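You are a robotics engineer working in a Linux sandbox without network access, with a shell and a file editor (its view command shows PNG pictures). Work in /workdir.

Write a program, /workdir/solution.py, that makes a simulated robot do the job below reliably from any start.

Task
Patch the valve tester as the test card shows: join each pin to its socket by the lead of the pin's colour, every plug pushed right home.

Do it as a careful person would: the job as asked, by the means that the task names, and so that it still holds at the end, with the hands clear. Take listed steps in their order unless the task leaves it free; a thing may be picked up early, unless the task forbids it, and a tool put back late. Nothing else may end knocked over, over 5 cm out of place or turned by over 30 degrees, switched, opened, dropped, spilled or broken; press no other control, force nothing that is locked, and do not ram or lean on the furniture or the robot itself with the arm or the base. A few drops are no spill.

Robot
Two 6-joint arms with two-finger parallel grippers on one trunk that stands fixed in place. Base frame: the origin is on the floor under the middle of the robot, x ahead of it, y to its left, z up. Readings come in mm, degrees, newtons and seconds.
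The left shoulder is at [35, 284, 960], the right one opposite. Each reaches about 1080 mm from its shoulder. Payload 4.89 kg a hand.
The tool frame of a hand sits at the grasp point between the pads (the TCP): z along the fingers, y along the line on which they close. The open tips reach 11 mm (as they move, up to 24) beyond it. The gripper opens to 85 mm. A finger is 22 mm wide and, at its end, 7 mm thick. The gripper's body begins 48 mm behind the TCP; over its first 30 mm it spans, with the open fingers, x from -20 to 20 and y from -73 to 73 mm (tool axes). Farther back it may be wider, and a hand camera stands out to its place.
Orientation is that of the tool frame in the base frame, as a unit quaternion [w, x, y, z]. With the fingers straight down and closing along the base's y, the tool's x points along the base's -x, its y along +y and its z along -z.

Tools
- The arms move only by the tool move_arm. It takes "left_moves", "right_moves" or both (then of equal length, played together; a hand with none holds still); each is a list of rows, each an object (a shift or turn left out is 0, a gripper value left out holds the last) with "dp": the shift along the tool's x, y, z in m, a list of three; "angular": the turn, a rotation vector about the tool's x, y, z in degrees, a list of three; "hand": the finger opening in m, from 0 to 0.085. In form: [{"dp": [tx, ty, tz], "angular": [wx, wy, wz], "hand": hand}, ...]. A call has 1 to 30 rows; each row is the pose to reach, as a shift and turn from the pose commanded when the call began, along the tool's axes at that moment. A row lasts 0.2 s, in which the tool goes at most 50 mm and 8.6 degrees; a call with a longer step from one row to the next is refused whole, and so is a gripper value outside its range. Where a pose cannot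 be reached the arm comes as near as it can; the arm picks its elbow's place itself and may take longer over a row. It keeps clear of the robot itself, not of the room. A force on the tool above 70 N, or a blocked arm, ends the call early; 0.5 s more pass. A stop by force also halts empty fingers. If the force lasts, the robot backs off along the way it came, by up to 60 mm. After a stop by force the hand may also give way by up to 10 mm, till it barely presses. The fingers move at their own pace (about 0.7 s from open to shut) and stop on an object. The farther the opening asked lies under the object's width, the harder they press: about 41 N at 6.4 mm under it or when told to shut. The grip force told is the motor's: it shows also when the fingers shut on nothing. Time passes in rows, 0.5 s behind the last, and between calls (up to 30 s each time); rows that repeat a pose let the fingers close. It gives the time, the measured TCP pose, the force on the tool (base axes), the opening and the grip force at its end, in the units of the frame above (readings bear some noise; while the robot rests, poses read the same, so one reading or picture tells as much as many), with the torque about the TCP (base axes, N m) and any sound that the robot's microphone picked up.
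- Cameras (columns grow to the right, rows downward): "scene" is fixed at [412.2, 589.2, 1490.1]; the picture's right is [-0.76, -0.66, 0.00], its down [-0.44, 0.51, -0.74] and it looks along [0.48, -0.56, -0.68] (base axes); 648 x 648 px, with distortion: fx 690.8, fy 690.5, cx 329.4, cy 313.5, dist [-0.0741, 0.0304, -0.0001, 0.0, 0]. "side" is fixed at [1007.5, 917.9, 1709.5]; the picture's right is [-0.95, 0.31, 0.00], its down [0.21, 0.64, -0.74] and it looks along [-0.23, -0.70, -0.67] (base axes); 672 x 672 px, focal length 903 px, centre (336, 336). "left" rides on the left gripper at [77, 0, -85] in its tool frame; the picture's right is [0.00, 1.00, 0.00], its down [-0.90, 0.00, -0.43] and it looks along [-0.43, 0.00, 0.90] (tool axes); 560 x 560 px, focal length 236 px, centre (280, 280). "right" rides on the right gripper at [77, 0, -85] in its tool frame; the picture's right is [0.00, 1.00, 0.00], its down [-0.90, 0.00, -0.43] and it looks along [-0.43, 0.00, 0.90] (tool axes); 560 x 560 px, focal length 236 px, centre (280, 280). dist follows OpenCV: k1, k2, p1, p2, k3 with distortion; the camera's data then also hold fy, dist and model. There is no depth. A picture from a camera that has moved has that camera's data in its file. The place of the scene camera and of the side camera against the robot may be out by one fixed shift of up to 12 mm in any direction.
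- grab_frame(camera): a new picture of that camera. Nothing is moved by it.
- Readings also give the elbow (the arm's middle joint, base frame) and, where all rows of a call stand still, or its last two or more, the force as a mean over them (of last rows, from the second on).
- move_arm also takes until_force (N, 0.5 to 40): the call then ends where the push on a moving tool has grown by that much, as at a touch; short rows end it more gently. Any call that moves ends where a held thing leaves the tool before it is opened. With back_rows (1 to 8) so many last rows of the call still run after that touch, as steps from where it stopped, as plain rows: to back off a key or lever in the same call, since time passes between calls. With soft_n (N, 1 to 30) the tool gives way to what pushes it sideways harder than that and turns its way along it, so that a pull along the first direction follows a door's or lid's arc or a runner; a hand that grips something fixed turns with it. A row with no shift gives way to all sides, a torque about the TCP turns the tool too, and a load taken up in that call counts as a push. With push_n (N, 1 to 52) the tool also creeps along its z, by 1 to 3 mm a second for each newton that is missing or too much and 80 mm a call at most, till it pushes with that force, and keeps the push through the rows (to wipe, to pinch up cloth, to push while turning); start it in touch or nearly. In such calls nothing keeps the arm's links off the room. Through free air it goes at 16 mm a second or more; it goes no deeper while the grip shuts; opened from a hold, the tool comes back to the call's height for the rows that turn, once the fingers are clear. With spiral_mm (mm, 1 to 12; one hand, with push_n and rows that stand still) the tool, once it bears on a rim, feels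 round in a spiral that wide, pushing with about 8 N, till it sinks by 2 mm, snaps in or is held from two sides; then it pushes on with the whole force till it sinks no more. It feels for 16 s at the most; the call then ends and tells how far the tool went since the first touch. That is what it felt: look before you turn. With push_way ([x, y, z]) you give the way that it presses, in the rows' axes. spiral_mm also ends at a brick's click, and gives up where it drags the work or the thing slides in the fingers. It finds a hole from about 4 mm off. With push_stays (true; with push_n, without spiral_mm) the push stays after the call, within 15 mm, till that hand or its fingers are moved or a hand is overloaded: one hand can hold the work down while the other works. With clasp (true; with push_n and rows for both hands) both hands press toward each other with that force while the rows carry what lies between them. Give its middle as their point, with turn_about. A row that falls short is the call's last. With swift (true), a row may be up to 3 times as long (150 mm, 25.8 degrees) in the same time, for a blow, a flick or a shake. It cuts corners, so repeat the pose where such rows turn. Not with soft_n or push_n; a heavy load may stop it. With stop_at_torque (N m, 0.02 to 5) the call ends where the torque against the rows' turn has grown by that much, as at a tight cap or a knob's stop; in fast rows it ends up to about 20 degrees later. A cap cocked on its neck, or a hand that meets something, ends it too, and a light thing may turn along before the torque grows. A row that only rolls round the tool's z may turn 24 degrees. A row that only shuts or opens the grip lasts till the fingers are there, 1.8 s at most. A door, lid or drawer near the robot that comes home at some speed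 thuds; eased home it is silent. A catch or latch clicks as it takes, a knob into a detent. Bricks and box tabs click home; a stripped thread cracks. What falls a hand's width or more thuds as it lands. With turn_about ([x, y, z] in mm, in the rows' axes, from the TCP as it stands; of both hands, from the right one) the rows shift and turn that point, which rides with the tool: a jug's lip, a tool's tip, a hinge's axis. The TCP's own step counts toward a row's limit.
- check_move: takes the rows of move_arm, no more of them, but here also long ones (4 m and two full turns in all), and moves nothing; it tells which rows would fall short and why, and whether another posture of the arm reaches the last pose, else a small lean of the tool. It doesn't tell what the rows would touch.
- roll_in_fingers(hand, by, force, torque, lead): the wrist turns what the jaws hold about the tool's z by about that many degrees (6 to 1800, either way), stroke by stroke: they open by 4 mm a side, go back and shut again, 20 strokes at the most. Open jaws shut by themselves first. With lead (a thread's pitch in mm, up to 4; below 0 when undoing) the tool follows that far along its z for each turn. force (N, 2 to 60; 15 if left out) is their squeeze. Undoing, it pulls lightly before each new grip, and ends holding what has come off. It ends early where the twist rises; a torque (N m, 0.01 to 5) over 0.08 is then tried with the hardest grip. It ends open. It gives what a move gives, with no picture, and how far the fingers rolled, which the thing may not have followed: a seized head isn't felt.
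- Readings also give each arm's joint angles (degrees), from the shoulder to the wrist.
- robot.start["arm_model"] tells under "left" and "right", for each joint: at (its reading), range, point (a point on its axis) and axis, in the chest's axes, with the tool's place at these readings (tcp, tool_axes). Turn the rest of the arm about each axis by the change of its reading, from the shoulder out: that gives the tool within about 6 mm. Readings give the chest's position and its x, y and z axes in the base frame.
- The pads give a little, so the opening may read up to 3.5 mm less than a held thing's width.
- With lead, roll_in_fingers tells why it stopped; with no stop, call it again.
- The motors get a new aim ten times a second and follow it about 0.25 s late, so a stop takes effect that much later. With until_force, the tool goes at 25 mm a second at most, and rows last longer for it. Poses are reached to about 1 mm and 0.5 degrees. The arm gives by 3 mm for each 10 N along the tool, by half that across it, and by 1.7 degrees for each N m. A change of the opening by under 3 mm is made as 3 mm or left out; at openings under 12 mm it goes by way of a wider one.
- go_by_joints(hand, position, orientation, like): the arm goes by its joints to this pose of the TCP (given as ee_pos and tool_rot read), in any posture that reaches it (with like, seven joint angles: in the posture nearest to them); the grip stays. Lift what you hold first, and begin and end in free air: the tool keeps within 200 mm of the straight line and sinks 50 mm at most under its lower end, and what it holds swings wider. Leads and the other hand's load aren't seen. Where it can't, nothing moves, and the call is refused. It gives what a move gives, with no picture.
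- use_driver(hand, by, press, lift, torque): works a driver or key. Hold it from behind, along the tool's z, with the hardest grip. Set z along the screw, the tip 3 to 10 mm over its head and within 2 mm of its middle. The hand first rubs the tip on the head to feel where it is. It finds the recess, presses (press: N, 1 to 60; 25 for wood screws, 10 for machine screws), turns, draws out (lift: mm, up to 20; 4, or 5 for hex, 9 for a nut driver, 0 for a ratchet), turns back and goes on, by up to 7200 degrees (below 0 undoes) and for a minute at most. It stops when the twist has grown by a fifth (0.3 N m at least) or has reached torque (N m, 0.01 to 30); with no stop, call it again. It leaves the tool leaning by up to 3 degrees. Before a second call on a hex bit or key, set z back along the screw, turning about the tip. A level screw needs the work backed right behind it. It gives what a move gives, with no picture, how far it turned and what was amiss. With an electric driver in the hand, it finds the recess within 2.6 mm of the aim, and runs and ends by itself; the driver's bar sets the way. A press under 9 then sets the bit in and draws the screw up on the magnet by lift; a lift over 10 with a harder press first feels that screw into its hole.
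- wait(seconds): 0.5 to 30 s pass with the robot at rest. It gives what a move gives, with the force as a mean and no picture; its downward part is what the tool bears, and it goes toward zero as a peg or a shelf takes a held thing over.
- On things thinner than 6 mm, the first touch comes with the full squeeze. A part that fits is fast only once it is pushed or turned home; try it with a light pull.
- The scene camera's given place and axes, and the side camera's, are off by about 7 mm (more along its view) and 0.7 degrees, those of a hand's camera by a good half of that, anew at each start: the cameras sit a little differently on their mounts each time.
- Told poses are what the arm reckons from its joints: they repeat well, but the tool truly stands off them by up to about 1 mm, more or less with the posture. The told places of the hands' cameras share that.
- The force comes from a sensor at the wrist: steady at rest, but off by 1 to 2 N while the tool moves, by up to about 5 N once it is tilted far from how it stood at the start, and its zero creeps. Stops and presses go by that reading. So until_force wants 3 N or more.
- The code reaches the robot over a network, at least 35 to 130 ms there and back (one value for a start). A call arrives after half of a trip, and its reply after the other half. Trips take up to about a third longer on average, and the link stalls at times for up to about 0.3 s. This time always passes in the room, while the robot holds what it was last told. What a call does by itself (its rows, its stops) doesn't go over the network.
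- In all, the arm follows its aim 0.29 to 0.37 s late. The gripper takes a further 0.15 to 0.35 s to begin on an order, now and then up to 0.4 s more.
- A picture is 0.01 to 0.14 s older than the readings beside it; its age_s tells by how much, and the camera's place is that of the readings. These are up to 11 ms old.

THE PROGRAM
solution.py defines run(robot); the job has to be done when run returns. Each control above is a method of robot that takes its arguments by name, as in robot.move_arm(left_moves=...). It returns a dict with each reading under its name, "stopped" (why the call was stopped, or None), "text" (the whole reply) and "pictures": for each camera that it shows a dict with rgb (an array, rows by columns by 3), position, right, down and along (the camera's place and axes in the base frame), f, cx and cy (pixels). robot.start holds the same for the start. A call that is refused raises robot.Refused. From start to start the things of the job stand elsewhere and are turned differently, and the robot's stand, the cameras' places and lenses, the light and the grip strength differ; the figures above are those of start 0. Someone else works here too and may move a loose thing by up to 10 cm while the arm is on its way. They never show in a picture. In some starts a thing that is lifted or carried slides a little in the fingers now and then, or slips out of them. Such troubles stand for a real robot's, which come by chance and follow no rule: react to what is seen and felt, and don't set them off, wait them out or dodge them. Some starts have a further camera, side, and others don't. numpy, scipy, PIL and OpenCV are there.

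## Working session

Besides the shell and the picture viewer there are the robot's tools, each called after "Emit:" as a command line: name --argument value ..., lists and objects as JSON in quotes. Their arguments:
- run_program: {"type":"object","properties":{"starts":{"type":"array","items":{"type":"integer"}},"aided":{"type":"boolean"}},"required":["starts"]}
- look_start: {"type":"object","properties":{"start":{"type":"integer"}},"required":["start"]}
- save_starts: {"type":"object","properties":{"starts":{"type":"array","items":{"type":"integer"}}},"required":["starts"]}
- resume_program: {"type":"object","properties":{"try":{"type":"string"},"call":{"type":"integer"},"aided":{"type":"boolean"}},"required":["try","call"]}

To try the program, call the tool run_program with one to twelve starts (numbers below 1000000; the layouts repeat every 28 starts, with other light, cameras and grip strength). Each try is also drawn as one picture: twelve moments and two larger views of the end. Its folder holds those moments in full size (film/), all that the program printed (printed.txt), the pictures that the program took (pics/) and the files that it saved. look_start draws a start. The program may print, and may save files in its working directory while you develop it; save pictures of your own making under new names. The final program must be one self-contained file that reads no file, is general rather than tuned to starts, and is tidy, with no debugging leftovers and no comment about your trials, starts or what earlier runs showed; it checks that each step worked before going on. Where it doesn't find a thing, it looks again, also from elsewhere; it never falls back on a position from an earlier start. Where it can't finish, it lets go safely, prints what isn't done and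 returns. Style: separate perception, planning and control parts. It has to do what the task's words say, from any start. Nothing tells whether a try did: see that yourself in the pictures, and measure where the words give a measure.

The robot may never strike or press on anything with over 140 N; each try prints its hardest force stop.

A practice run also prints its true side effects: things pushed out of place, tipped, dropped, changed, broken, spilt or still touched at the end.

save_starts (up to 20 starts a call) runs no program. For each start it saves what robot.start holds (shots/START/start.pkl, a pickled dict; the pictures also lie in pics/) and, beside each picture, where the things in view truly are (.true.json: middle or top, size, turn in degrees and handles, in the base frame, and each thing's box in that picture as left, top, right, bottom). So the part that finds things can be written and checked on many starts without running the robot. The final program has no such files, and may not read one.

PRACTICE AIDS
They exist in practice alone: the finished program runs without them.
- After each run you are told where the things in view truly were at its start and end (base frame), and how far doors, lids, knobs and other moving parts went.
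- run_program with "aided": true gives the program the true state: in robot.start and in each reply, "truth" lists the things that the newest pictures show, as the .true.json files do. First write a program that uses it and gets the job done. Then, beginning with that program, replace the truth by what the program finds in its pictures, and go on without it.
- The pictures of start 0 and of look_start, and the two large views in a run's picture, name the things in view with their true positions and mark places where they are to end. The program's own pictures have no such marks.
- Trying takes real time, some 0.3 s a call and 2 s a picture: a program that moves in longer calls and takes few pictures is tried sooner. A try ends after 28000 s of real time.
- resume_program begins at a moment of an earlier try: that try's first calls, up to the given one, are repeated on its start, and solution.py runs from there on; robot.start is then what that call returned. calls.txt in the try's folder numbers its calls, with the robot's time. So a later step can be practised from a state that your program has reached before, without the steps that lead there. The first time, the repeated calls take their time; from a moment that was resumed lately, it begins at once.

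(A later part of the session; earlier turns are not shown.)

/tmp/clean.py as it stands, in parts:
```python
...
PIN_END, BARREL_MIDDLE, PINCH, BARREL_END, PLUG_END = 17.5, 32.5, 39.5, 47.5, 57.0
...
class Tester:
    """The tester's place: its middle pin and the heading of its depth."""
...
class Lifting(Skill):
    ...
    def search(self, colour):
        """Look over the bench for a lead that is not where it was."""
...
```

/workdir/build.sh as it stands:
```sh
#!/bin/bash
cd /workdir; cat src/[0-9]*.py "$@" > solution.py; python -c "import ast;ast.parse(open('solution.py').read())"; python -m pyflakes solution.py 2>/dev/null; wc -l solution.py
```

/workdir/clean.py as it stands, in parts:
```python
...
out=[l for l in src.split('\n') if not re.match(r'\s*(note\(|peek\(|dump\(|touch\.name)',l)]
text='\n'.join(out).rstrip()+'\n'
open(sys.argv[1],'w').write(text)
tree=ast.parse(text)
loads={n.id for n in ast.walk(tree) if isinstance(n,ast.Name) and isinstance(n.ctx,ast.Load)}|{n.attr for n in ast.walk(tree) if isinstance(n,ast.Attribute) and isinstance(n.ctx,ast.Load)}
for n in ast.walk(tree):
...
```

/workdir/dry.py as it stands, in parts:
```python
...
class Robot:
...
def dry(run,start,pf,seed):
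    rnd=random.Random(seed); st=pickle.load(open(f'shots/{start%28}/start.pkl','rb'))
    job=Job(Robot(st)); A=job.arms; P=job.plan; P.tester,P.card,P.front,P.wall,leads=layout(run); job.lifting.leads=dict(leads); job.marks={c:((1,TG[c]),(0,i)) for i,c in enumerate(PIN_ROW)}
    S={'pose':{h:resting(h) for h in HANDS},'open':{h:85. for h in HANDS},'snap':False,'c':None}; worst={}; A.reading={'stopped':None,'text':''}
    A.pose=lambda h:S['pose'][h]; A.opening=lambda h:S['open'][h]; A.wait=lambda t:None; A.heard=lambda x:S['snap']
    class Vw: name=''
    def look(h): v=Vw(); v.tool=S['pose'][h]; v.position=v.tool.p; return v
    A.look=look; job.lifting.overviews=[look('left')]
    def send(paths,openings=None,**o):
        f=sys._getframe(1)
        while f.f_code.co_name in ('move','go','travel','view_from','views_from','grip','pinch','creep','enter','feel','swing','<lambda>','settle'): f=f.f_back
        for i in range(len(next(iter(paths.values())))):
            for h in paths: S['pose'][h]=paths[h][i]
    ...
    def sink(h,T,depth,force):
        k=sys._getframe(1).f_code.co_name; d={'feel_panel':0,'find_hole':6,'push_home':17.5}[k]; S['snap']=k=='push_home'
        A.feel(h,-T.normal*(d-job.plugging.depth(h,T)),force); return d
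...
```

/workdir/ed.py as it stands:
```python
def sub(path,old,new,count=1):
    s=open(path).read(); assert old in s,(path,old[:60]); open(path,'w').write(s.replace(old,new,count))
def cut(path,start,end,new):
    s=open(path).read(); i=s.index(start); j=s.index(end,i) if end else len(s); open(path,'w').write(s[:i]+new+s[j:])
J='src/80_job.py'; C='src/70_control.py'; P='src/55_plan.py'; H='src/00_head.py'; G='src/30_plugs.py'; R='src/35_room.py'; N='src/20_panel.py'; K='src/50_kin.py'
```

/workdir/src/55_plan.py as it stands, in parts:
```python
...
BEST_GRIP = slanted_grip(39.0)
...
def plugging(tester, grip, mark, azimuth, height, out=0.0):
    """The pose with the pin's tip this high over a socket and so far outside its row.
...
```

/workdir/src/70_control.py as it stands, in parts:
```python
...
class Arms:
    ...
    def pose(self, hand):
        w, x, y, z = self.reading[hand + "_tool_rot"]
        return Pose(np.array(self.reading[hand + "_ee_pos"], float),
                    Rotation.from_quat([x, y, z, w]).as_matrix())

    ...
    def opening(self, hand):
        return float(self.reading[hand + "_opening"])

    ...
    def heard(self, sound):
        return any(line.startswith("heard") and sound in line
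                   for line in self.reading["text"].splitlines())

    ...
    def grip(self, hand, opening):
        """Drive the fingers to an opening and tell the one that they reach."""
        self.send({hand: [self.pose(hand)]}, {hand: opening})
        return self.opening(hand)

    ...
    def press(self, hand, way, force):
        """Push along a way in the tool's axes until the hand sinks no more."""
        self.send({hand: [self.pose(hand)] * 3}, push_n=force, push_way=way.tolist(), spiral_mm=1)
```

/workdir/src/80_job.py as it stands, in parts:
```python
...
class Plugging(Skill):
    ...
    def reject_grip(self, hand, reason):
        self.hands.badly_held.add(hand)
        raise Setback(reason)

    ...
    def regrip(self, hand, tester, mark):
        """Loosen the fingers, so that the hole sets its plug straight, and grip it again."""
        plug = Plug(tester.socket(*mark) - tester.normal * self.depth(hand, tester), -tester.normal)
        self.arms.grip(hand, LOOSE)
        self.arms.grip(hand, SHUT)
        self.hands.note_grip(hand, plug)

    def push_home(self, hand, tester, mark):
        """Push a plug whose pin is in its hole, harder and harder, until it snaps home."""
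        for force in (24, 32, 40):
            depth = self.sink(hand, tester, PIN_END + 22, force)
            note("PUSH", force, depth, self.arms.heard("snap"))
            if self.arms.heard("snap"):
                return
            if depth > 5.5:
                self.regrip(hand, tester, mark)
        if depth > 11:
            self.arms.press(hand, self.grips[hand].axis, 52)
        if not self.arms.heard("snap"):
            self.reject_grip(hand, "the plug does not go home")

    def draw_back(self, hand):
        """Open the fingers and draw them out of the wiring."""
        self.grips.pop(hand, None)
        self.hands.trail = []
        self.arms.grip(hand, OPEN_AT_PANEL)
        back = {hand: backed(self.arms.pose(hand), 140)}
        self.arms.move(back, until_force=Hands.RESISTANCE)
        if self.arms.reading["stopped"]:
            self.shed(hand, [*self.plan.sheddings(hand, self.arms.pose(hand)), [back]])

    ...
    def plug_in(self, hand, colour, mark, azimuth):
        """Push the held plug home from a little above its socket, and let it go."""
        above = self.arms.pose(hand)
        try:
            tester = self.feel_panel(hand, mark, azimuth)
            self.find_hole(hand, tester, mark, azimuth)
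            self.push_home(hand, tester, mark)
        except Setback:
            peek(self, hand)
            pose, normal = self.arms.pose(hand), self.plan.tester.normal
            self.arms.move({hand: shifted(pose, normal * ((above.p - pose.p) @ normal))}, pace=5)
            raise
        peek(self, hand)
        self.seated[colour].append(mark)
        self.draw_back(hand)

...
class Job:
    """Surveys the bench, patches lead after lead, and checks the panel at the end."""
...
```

Emit:
resume_program --try "020_start1011" --call 533 --aided true

```text
start 1011: the program ran to its end; ended at 1227 s after 11 calls; force stops 0; side effects: vt green lead a is still touched; picture: runs/021_start1011/film.png
truly, at the start (base frame, mm): brown test lead middle [676.0, 240.0, 743.0]; brown test plug middle [651.0, 156.0, 746.0], turned -5.0 degrees; brown test plug middle [684.0, 153.0, 746.0], turned -5.0 degrees; red test lead middle [815.0, -432.0, 743.0]; red test plug middle [798.0, -347.0, 746.0], turned 0.0 degrees; red test plug middle [832.0, -347.0, 746.0], turned 0.0 degrees; orange test lead middle [875.0, 212.0, 743.0]; orange test plug middle [865.0, 126.0, 746.0], turned 5.0 degrees; orange test plug middle [899.0, 129.0, 746.0], turned 5.0 degrees; yellow test lead middle [689.0, -391.0, 743.0]; yellow test plug middle [655.0, -311.0, 746.0], turned 12.0 degrees; yellow test plug middle [689.0, -304.0, 746.0], turned 12.0 degrees; green test lead middle [650.0, 72.0, 743.0]; green test plug middle [637.0, -14.0, 746.0], turned 3.0 degrees; green test plug middle [671.0, -12.0, 746.0], turned 3.0 degrees; blue test lead middle [940.0, -451.0, 743.0]
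truly, at the end (base frame, mm): brown test lead middle [758.0, -45.0, 878.0]; brown test plug middle [811.0, -68.0, 811.0], turned 132.0 degrees; brown test plug middle [758.0, -1.0, 792.0], turned -173.0 degrees; red test lead middle [769.0, -59.0, 874.0]; red test plug middle [758.0, -34.0, 792.0], turned 21.0 degrees; red test plug middle [811.0, -34.0, 811.0], turned -65.0 degrees; orange test lead middle [772.0, -46.0, 881.0]; orange test plug middle [810.0, 0.0, 811.0], turned 136.0 degrees; orange test plug middle [759.0, -68.0, 792.0], turned -172.0 degrees; yellow test lead middle [782.0, -141.0, 875.0]; yellow test plug middle [813.0, -204.0, 811.0], turned 104.0 degrees; yellow test plug middle [759.0, -102.0, 792.0], turned 22.0 degrees; green test lead middle [735.0, -190.0, 901.0]; green test plug middle [673.0, -150.0, 859.0], turned -174.0 degrees; green test plug middle [813.0, -238.0, 813.0], turned -97.0 degrees; blue test lead middle [765.0, -202.0, 851.0]
time: 1218.4
left_ee_pos: [659.3, -146.0, 875.0]
left_tool_rot: [0.481, 0.21, 0.851, -0.033]
left_ft_force: [-1.4, -0.8, 0.1]
left_moment: [0.18, -0.02, 0.14]
left_opening: 12.0
left_grasp_force: 26.3
left_joint angles: [39.2, 50.9, 0.0, 90.3, 196.9, 108.0, 2.0]
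left_elbow: [311.0, 206.2, 1228.1]
right_ee_pos: [804.3, -246.4, 831.6]
right_tool_rot: [0.39, -0.605, 0.686, 0.106]
right_ft_force: [0.9, 1.4, -7.1]
right_moment: [-0.19, -0.04, -0.05]
right_opening: 12.4
right_grasp_force: 26.6
right_joint angles: [-9.8, 44.6, 0.0, 97.3, 165.6, 47.2, -83.3]
right_elbow: [355.1, -464.0, 1263.0]
right joints allow a turn about the tool's z of: [250.0, -90.0]
chest position: [0.2, 0.0, 960.0]
chest axes: [[1.0, 0.0, -0.0002], [0.0, 1.0, 0.0001], [0.0002, -0.0001, 1.0]]
heard: snap
stopped in row 13 (right hand): the force on the tool changed by as much as was asked; the commanded pose now lies on 
a [('green ', (673.0, -150.0, 859.0), 19), ('green ', (814.0, -238.0, 813.0), 19), ('yellow', (813.0, -204.0, 811.0), 20)] [ 0.9  1.4 -7.1] [ 804.3 -246.4  831.6] 12.4
b [('green ', (673.0, -150.0, 859.0), 19), ('green ', (814.0, -238.0, 813.0), 20), ('yellow', (813.0, -204.0, 811.0), 20)] [ 0.   1.8 -1.3] [ 804.3 -246.5  831.6] 22.8
c [('green ', (673.0, -150.0, 859.0), 19), ('green ', (813.0, -238.0, 813.0), 20), ('yellow', (813.0, -204.0, 811.0), 20)] [-0.6  2.1 -2.2] [ 745.8 -331.7  927.7] 22.8
```

```bash
cd /workdir && python clean.py solution.py && cmp solution.py old/solution_020.py && echo restored; cat > t55.py <<'E'
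import re,glob,numpy as np,sys
for f in sorted(glob.glob('runs/01[79]_start*/log.txt')):
    L=open(f).read().split('\n'); out=[]
    for i,l in enumerate(L):
        if l.startswith('PUSH') and l.endswith('True'):
            F=np.array([float(x) for x in re.search(r'F=\[([^\]]*)\]',L[i-1]).group(1).split()])
            nxt=[m for m in L[i+1:i+6] if 'draw_back' in m][0]
            F0=np.array([float(x) for x in re.search(r'F=\[([^\]]*)\]',nxt).group(1).split()])
            out.append('%.0f/%.1f'%((F-F0)@[-0.34,0,0.94],float(l.split()[2])))
    print(f[5:-8],' '.join(out))
E
python t55.py; grep -h -m1 -B1 "^PUSH" runs/019_start99/log.txt | cut -c1-420
```

```text
unused def run
2289 lines; longest 110 0 []
restored
017_start111 3/17.8 3/18.2 3/18.1 3/17.7 3/17.8 2/18.1 5/18.1 3/17.9 4/17.8 2/17.8 4/18.0 0/17.8 4/17.9 3/17.9 3/18.0 4/17.8 2/18.0 2/18.1 3/18.3
017_start56 2/17.8 3/18.0 2/18.1 3/18.0 3/17.7 3/17.8 2/18.2 2/17.9 4/17.8 2/17.7 2/18.1 3/18.1 4/17.9 2/18.0 4/17.9 2/18.2 3/17.9 3/17.8
017_start58 3/18.1 3/17.9 2/18.0 3/18.1 3/18.3 2/17.8 4/18.1 4/18.0 3/18.0 3/18.1 4/18.2 3/18.1 2/18.0 3/18.2 4/18.1 3/17.9 4/18.0 2/18.0
017_start59 1/18.1 3/18.6 3/18.8 4/18.0 5/18.4 3/18.2 2/18.0 2/18.2 -3/16.8 3/18.1 4/18.2 3/18.0 4/18.2 3/18.2 3/18.3 2/18.0 3/17.8 2/18.5
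017_start61 2/18.0 3/18.2 3/19.1 3/17.9 3/17.9 2/18.4 3/18.2 2/18.1 0/17.9 2/18.1 1/18.3 4/18.2 2/18.0 3/17.9 3/17.9 2/17.8 3/17.9 3/18.1
017_start63 3/17.8 3/17.9 3/18.0 5/18.4 2/18.0 3/18.1 3/18.3 6/18.2 3/17.9 4/18.5 -7/18.1 4/17.9 3/17.9 3/18.1 4/18.0 4/18.1 4/18.1 0/21.9
017_start65 3/18.2 3/18.1 3/17.9 2/17.8 3/17.9 3/17.6 3/17.8 3/17.9 3/17.9 4/18.2 3/18.3 4/17.9 1/18.0 4/17.9 3/18.2 3/18.0 2/17.8 3/18.1
017_start66 2/17.8 2/18.1 3/18.2 3/17.9 3/17.9 3/17.9 3/18.4 3/18.2 2/17.8 3/18.2 3/17.8 3/18.2 2/18.1 2/18.1 4/18.1 2/17.8
017_start68 3/17.9 3/18.0 3/18.2 3/17.7 3/17.9 2/17.9 3/18.1 3/18.1 3/18.0 2/18.2 4/17.6 2/17.8 2/18.2 3/17.9 3/18.0 3/17.9 2/17.9 3/18.1
017_start75 2/18.1 2/17.9 3/18.2 3/17.9 4/18.2 3/18.1 3/18.0 4/18.0 4/17.6 3/17.9 3/17.8 3/17.7 3/17.7 4/18.2 4/17.9 3/18.1 2/18.2 3/17.8
017_start77 2/17.9 3/18.3 2/18.2 3/17.8 -5/16.8 3/17.9 3/17.9 3/18.2 2/18.1 3/18.0 3/17.9 3/18.0 3/18.1 2/18.0 3/18.0 3/17.8 4/18.3 3/18.2
017_start83 1/17.9 3/17.8 3/17.9 3/17.8 3/18.0 4/18.0 4/17.9 4/17.9 3/18.1 3/18.4 2/18.1 2/18.2 2/17.9 3/18.2 2/18.0 3/18.0 3/18.2 2/18.0 4/17.6
019_start103 3/18.1 2/17.7 3/18.0 3/18.0 -5/17.9 3/18.1 3/17.9 2/18.1 4/17.9 3/17.9 4/17.9 3/18.2 2/17.9 3/18.0 4/18.1 3/18.1 3/18.0 3/17.7
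019_start105 2/18.1 2/18.1 3/18.1 2/18.1 3/18.0 3/17.9 3/18.2 4/17.9 2/18.0 2/18.1 2/18.1 5/18.1 2/18.1 1/18.1 3/18.2 3/18.2 3/17.9 3/18.1
019_start108 4/18.2 3/18.0 4/17.8 4/18.1 3/18.1 4/17.6 -1/20.2 3/18.3 3/18.0 3/18.0 3/18.0 3/17.9 3/18.1 2/17.8 2/17.9 3/18.2 3/18.1 3/18.3
019_start109 5/17.9 3/18.2 3/18.0 3/18.0 2/18.0 3/18.3 2/18.3 4/18.1 5/17.9 2/18.0 4/18.0 4/17.8 3/18.3 3/17.9 3/18.1 2/17.7 4/17.9 3/18.1
019_start110 2/18.0 2/17.6 3/17.9 2/18.2 -6/16.6 3/17.7 2/18.8 2/17.8 2/18.0 3/17.9 3/18.0 3/18.0 3/18.1 3/17.9 3/18.2 2/17.7 3/18.6 3/17.8
019_start84 3/18.0 2/17.9 3/18.2 3/18.1 2/18.0 4/18.3 3/17.9 2/18.3 -5/18.1 3/18.0 3/17.8 3/17.9 3/17.9 4/18.0 1/18.0 3/17.9 2/18.3 3/18.2
019_start87 2/18.1 3/18.0 3/18.0 3/18.2 3/18.1 3/17.9 2/17.9 3/17.9 4/18.0 2/18.0 2/18.2 3/18.0 3/18.2 1/17.9 3/18.1 2/17.9 3/18.1 2/17.9
019_start88 
019_start90 3/18.0 2/18.4 3/17.9 3/17.9 3/18.0 2/18.4 2/17.9 3/17.8 3/18.2 3/18.0 4/18.0 3/18.3 4/18.2 3/18.2 3/17.8 2/17.9 4/18.0 2/18.2
019_start93 2/18.1 3/18.0 2/17.7 4/17.6 2/17.8 4/17.9 -6/17.3 3/17.9 2/18.1 4/17.9 4/17.9 3/18.0 4/17.8 4/18.1 3/18.3 2/18.2 4/18.2 3/18.3
019_start94 5/17.7 3/18.0 2/17.8 4/18.1 2/18.0 3/17.9 4/17.8 5/17.9 4/18.0 4/18.0 3/18.0 3/18.3 4/17.6 3/17.7 3/18.1 2/18.1 4/17.7 3/17.6
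019_start99 3/18.0 2/18.2 4/17.9 4/18.1 4/17.8 3/18.1 3/18.0 3/18.3 3/17.9 2/18.1 3/18.0 3/17.7 3/17.7 3/17.9 2/18.0 2/18.0 4/17.8 3/18.0
   [86] sink t=191.1 real=309 n=21 {'until_force': 24} L [807.4 -98.3 829.8] e=21.5/0.6 F=[-3.6 -3.5  2.4] o=11.5 STOP stopped in row 16 (left hand): the force on the tool changed by as much as was asked; the commanded pose now lies on the row's lin [heard: snap]
PUSH 24 17.98 True
```

```bash
cd /workdir && python - <<'E'
from ed import *
cut(J,'    def push_home(self','    def draw_back','''    def push_in(self, hand, tester, mark):
        """Push a plug whose pin is in its hole, harder and harder, until it snaps; tell the force."""
        for force in (24, 32, 40):
            depth = self.sink(hand, tester, PIN_END + 22, force)
            note("PUSH", force, depth, self.arms.heard("snap"))
            if self.arms.heard("snap"):
                return force
            if depth > 5.5:
                self.regrip(hand, tester, mark)
        if depth > 11:
            self.arms.press(hand, self.grips[hand].axis, 52)
        if not self.arms.heard("snap"):
            self.reject_grip(hand, "the plug does not go home")
        return force

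    def push_home(self, hand, tester, force, unloaded):
        """Push a plug that has snapped in, until it goes no deeper and the hand stays bearing on it.

        A hand gives way after a push, and may take the plug a little way back with it.
        """
        for _ in range(4):
            before = self.depth(hand, tester)
            gain = self.sink(hand, tester, before + 18, force) - before
            note("SEAT", before, gain, (self.arms.force(hand) - unloaded) @ tester.normal, self.arms.reading["stopped"] is not None)
            if abs(gain) < 0.5 and (self.arms.force(hand) - unloaded) @ tester.normal > -1:
                return

''')
sub(J,'''        above = self.arms.pose(hand)
        try:''','''        above, unloaded = self.arms.pose(hand), self.arms.force(hand)
        try:''')
sub(J,'''            self.push_home(hand, tester, mark)
''','''            self.push_home(hand, tester, self.push_in(hand, tester, mark), unloaded)
''')
sub('dry.py',"'push_home':17.5}[k]; S['snap']=k=='push_home'","'push_in':17.5,'push_home':17.5}[k]; S['snap']=k=='push_in'")
sub('dry.py',"A.wait=lambda t:None;","A.wait=lambda t:None; A.force=lambda h:np.zeros(3);")
E
cat > e10.py <<'E'
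def note(*a): print(*a)
def run(robot):
    job=Job(robot); A=job.arms; h='right'; T=job.plan.tester=Tester([764.9,-136.3,782.4],0.8)
    def tr(tag):
        out=set()
        for cam in ('scene','left'):
            r=robot.grab_frame(camera=cam)
            out|={(t['name'][:6],tuple(t['centre'])) for t in r.get('truth') or [] if t['name'].endswith('plug') and 800<t['centre'][2]<820 and t['name'][:3] in('gre',)}
        print(tag,sorted(out),A.force(h),A.pose(h).p,A.opening(h))
    print(robot.start['stopped'])
    job.grips[h]=BEST_GRIP; tr('a')
    for i in range(4):
        job.plugging.push_home(h,T,24,np.array([0,1.8,-1.3])); tr('seat')
    A.grip(h,23); tr('open')
E
./build.sh e10.py
```

```text
2349 solution.py
```

Emit:
resume_program --try "020_start1011" --call 533 --aided true

```text
start 1011: the program ran to its end; ended at 1232 s after 18 calls; force stops 0; side effects: vt green lead a is still touched; vt blue lead is still touched; picture: runs/022_start1011/film.png
truly, at the start (base frame, mm): brown test lead middle [676.0, 240.0, 743.0]; brown test plug middle [651.0, 156.0, 746.0], turned -5.0 degrees; brown test plug middle [684.0, 153.0, 746.0], turned -5.0 degrees; red test lead middle [815.0, -432.0, 743.0]; red test plug middle [798.0, -347.0, 746.0], turned 0.0 degrees; red test plug middle [832.0, -347.0, 746.0], turned 0.0 degrees; orange test lead middle [875.0, 212.0, 743.0]; orange test plug middle [865.0, 126.0, 746.0], turned 5.0 degrees; orange test plug middle [899.0, 129.0, 746.0], turned 5.0 degrees; yellow test lead middle [689.0, -391.0, 743.0]; yellow test plug middle [655.0, -311.0, 746.0], turned 12.0 degrees; yellow test plug middle [689.0, -304.0, 746.0], turned 12.0 degrees; green test lead middle [650.0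, 72.0, 743.0]; green test plug middle [637.0, -14.0, 746.0], turned 3.0 degrees; green test plug middle [671.0, -12.0, 746.0], turned 3.0 degrees; blue test lead middle [940.0, -451.0, 743.0]
truly, at the end (base frame, mm): brown test lead middle [758.0, -45.0, 878.0]; brown test plug middle [811.0, -68.0, 811.0], turned 132.0 degrees; brown test plug middle [758.0, -1.0, 792.0], turned -173.0 degrees; red test lead middle [769.0, -59.0, 874.0]; red test plug middle [758.0, -34.0, 792.0], turned 21.0 degrees; red test plug middle [811.0, -34.0, 811.0], turned -65.0 degrees; orange test lead middle [772.0, -46.0, 881.0]; orange test plug middle [811.0, 0.0, 811.0], turned 136.0 degrees; orange test plug middle [759.0, -68.0, 792.0], turned -172.0 degrees; yellow test lead middle [781.0, -141.0, 875.0]; yellow test plug middle [813.0, -204.0, 811.0], turned 104.0 degrees; yellow test plug middle [759.0, -102.0, 792.0], turned 22.0 degrees; green test lead middle [735.0, -190.0, 900.0]; green test plug middle [673.0, -150.0, 859.0], turned -175.0 degrees; green test plug middle [814.0, -237.0, 811.0], turned -97.0 degrees; blue test lead middle [765.0, -200.0, 846.0]
stopped in row 13 (right hand): the force on the tool changed by as much as was asked; the commanded pose now lies on the row's line, as far along as the tool got
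a [('green ', (814.0, -238.0, 813.0))] [ 0.9  1.4 -7.1] [ 804.3 -246.4  831.6] 12.4
SEAT 15.51248773505033 1.1061575672116977 1.4589889625473969 True
SEAT 16.618645302262028 -0.003984035685032694 1.3038165147713312 True
seat [('green ', (814.0, -237.0, 811.0))] [-3.5 -0.9 -1.2] [ 804.5 -246.3  830.5] 12.4
SEAT 16.614661266576995 0.014341015589909745 1.3477661418819715 True
seat [('green ', (814.0, -237.0, 811.0))] [-2.8 -1.2 -0.9] [ 804.6 -246.5  830.5] 12.4
SEAT 16.629002282166905 0.01652513483389484 1.3621544923163658 True
seat [('green ', (814.0, -237.0, 812.0))] [-3.4 -0.6 -1.1] [ 804.6 -246.3  830.5] 12.4
SEAT 16.6455274170008 0.051961836242870874 1.4473887911970449 True
seat [('green ', (814.0, -238.0, 811.0))] [-1.2  1.1 -0.2] [ 804.6 -246.6  830.4] 12.4
open [('green ', (814.0, -237.0, 811.0))] [-0.1  1.5 -0.8] [ 805.4 -245.6  829.4] 22.8
```

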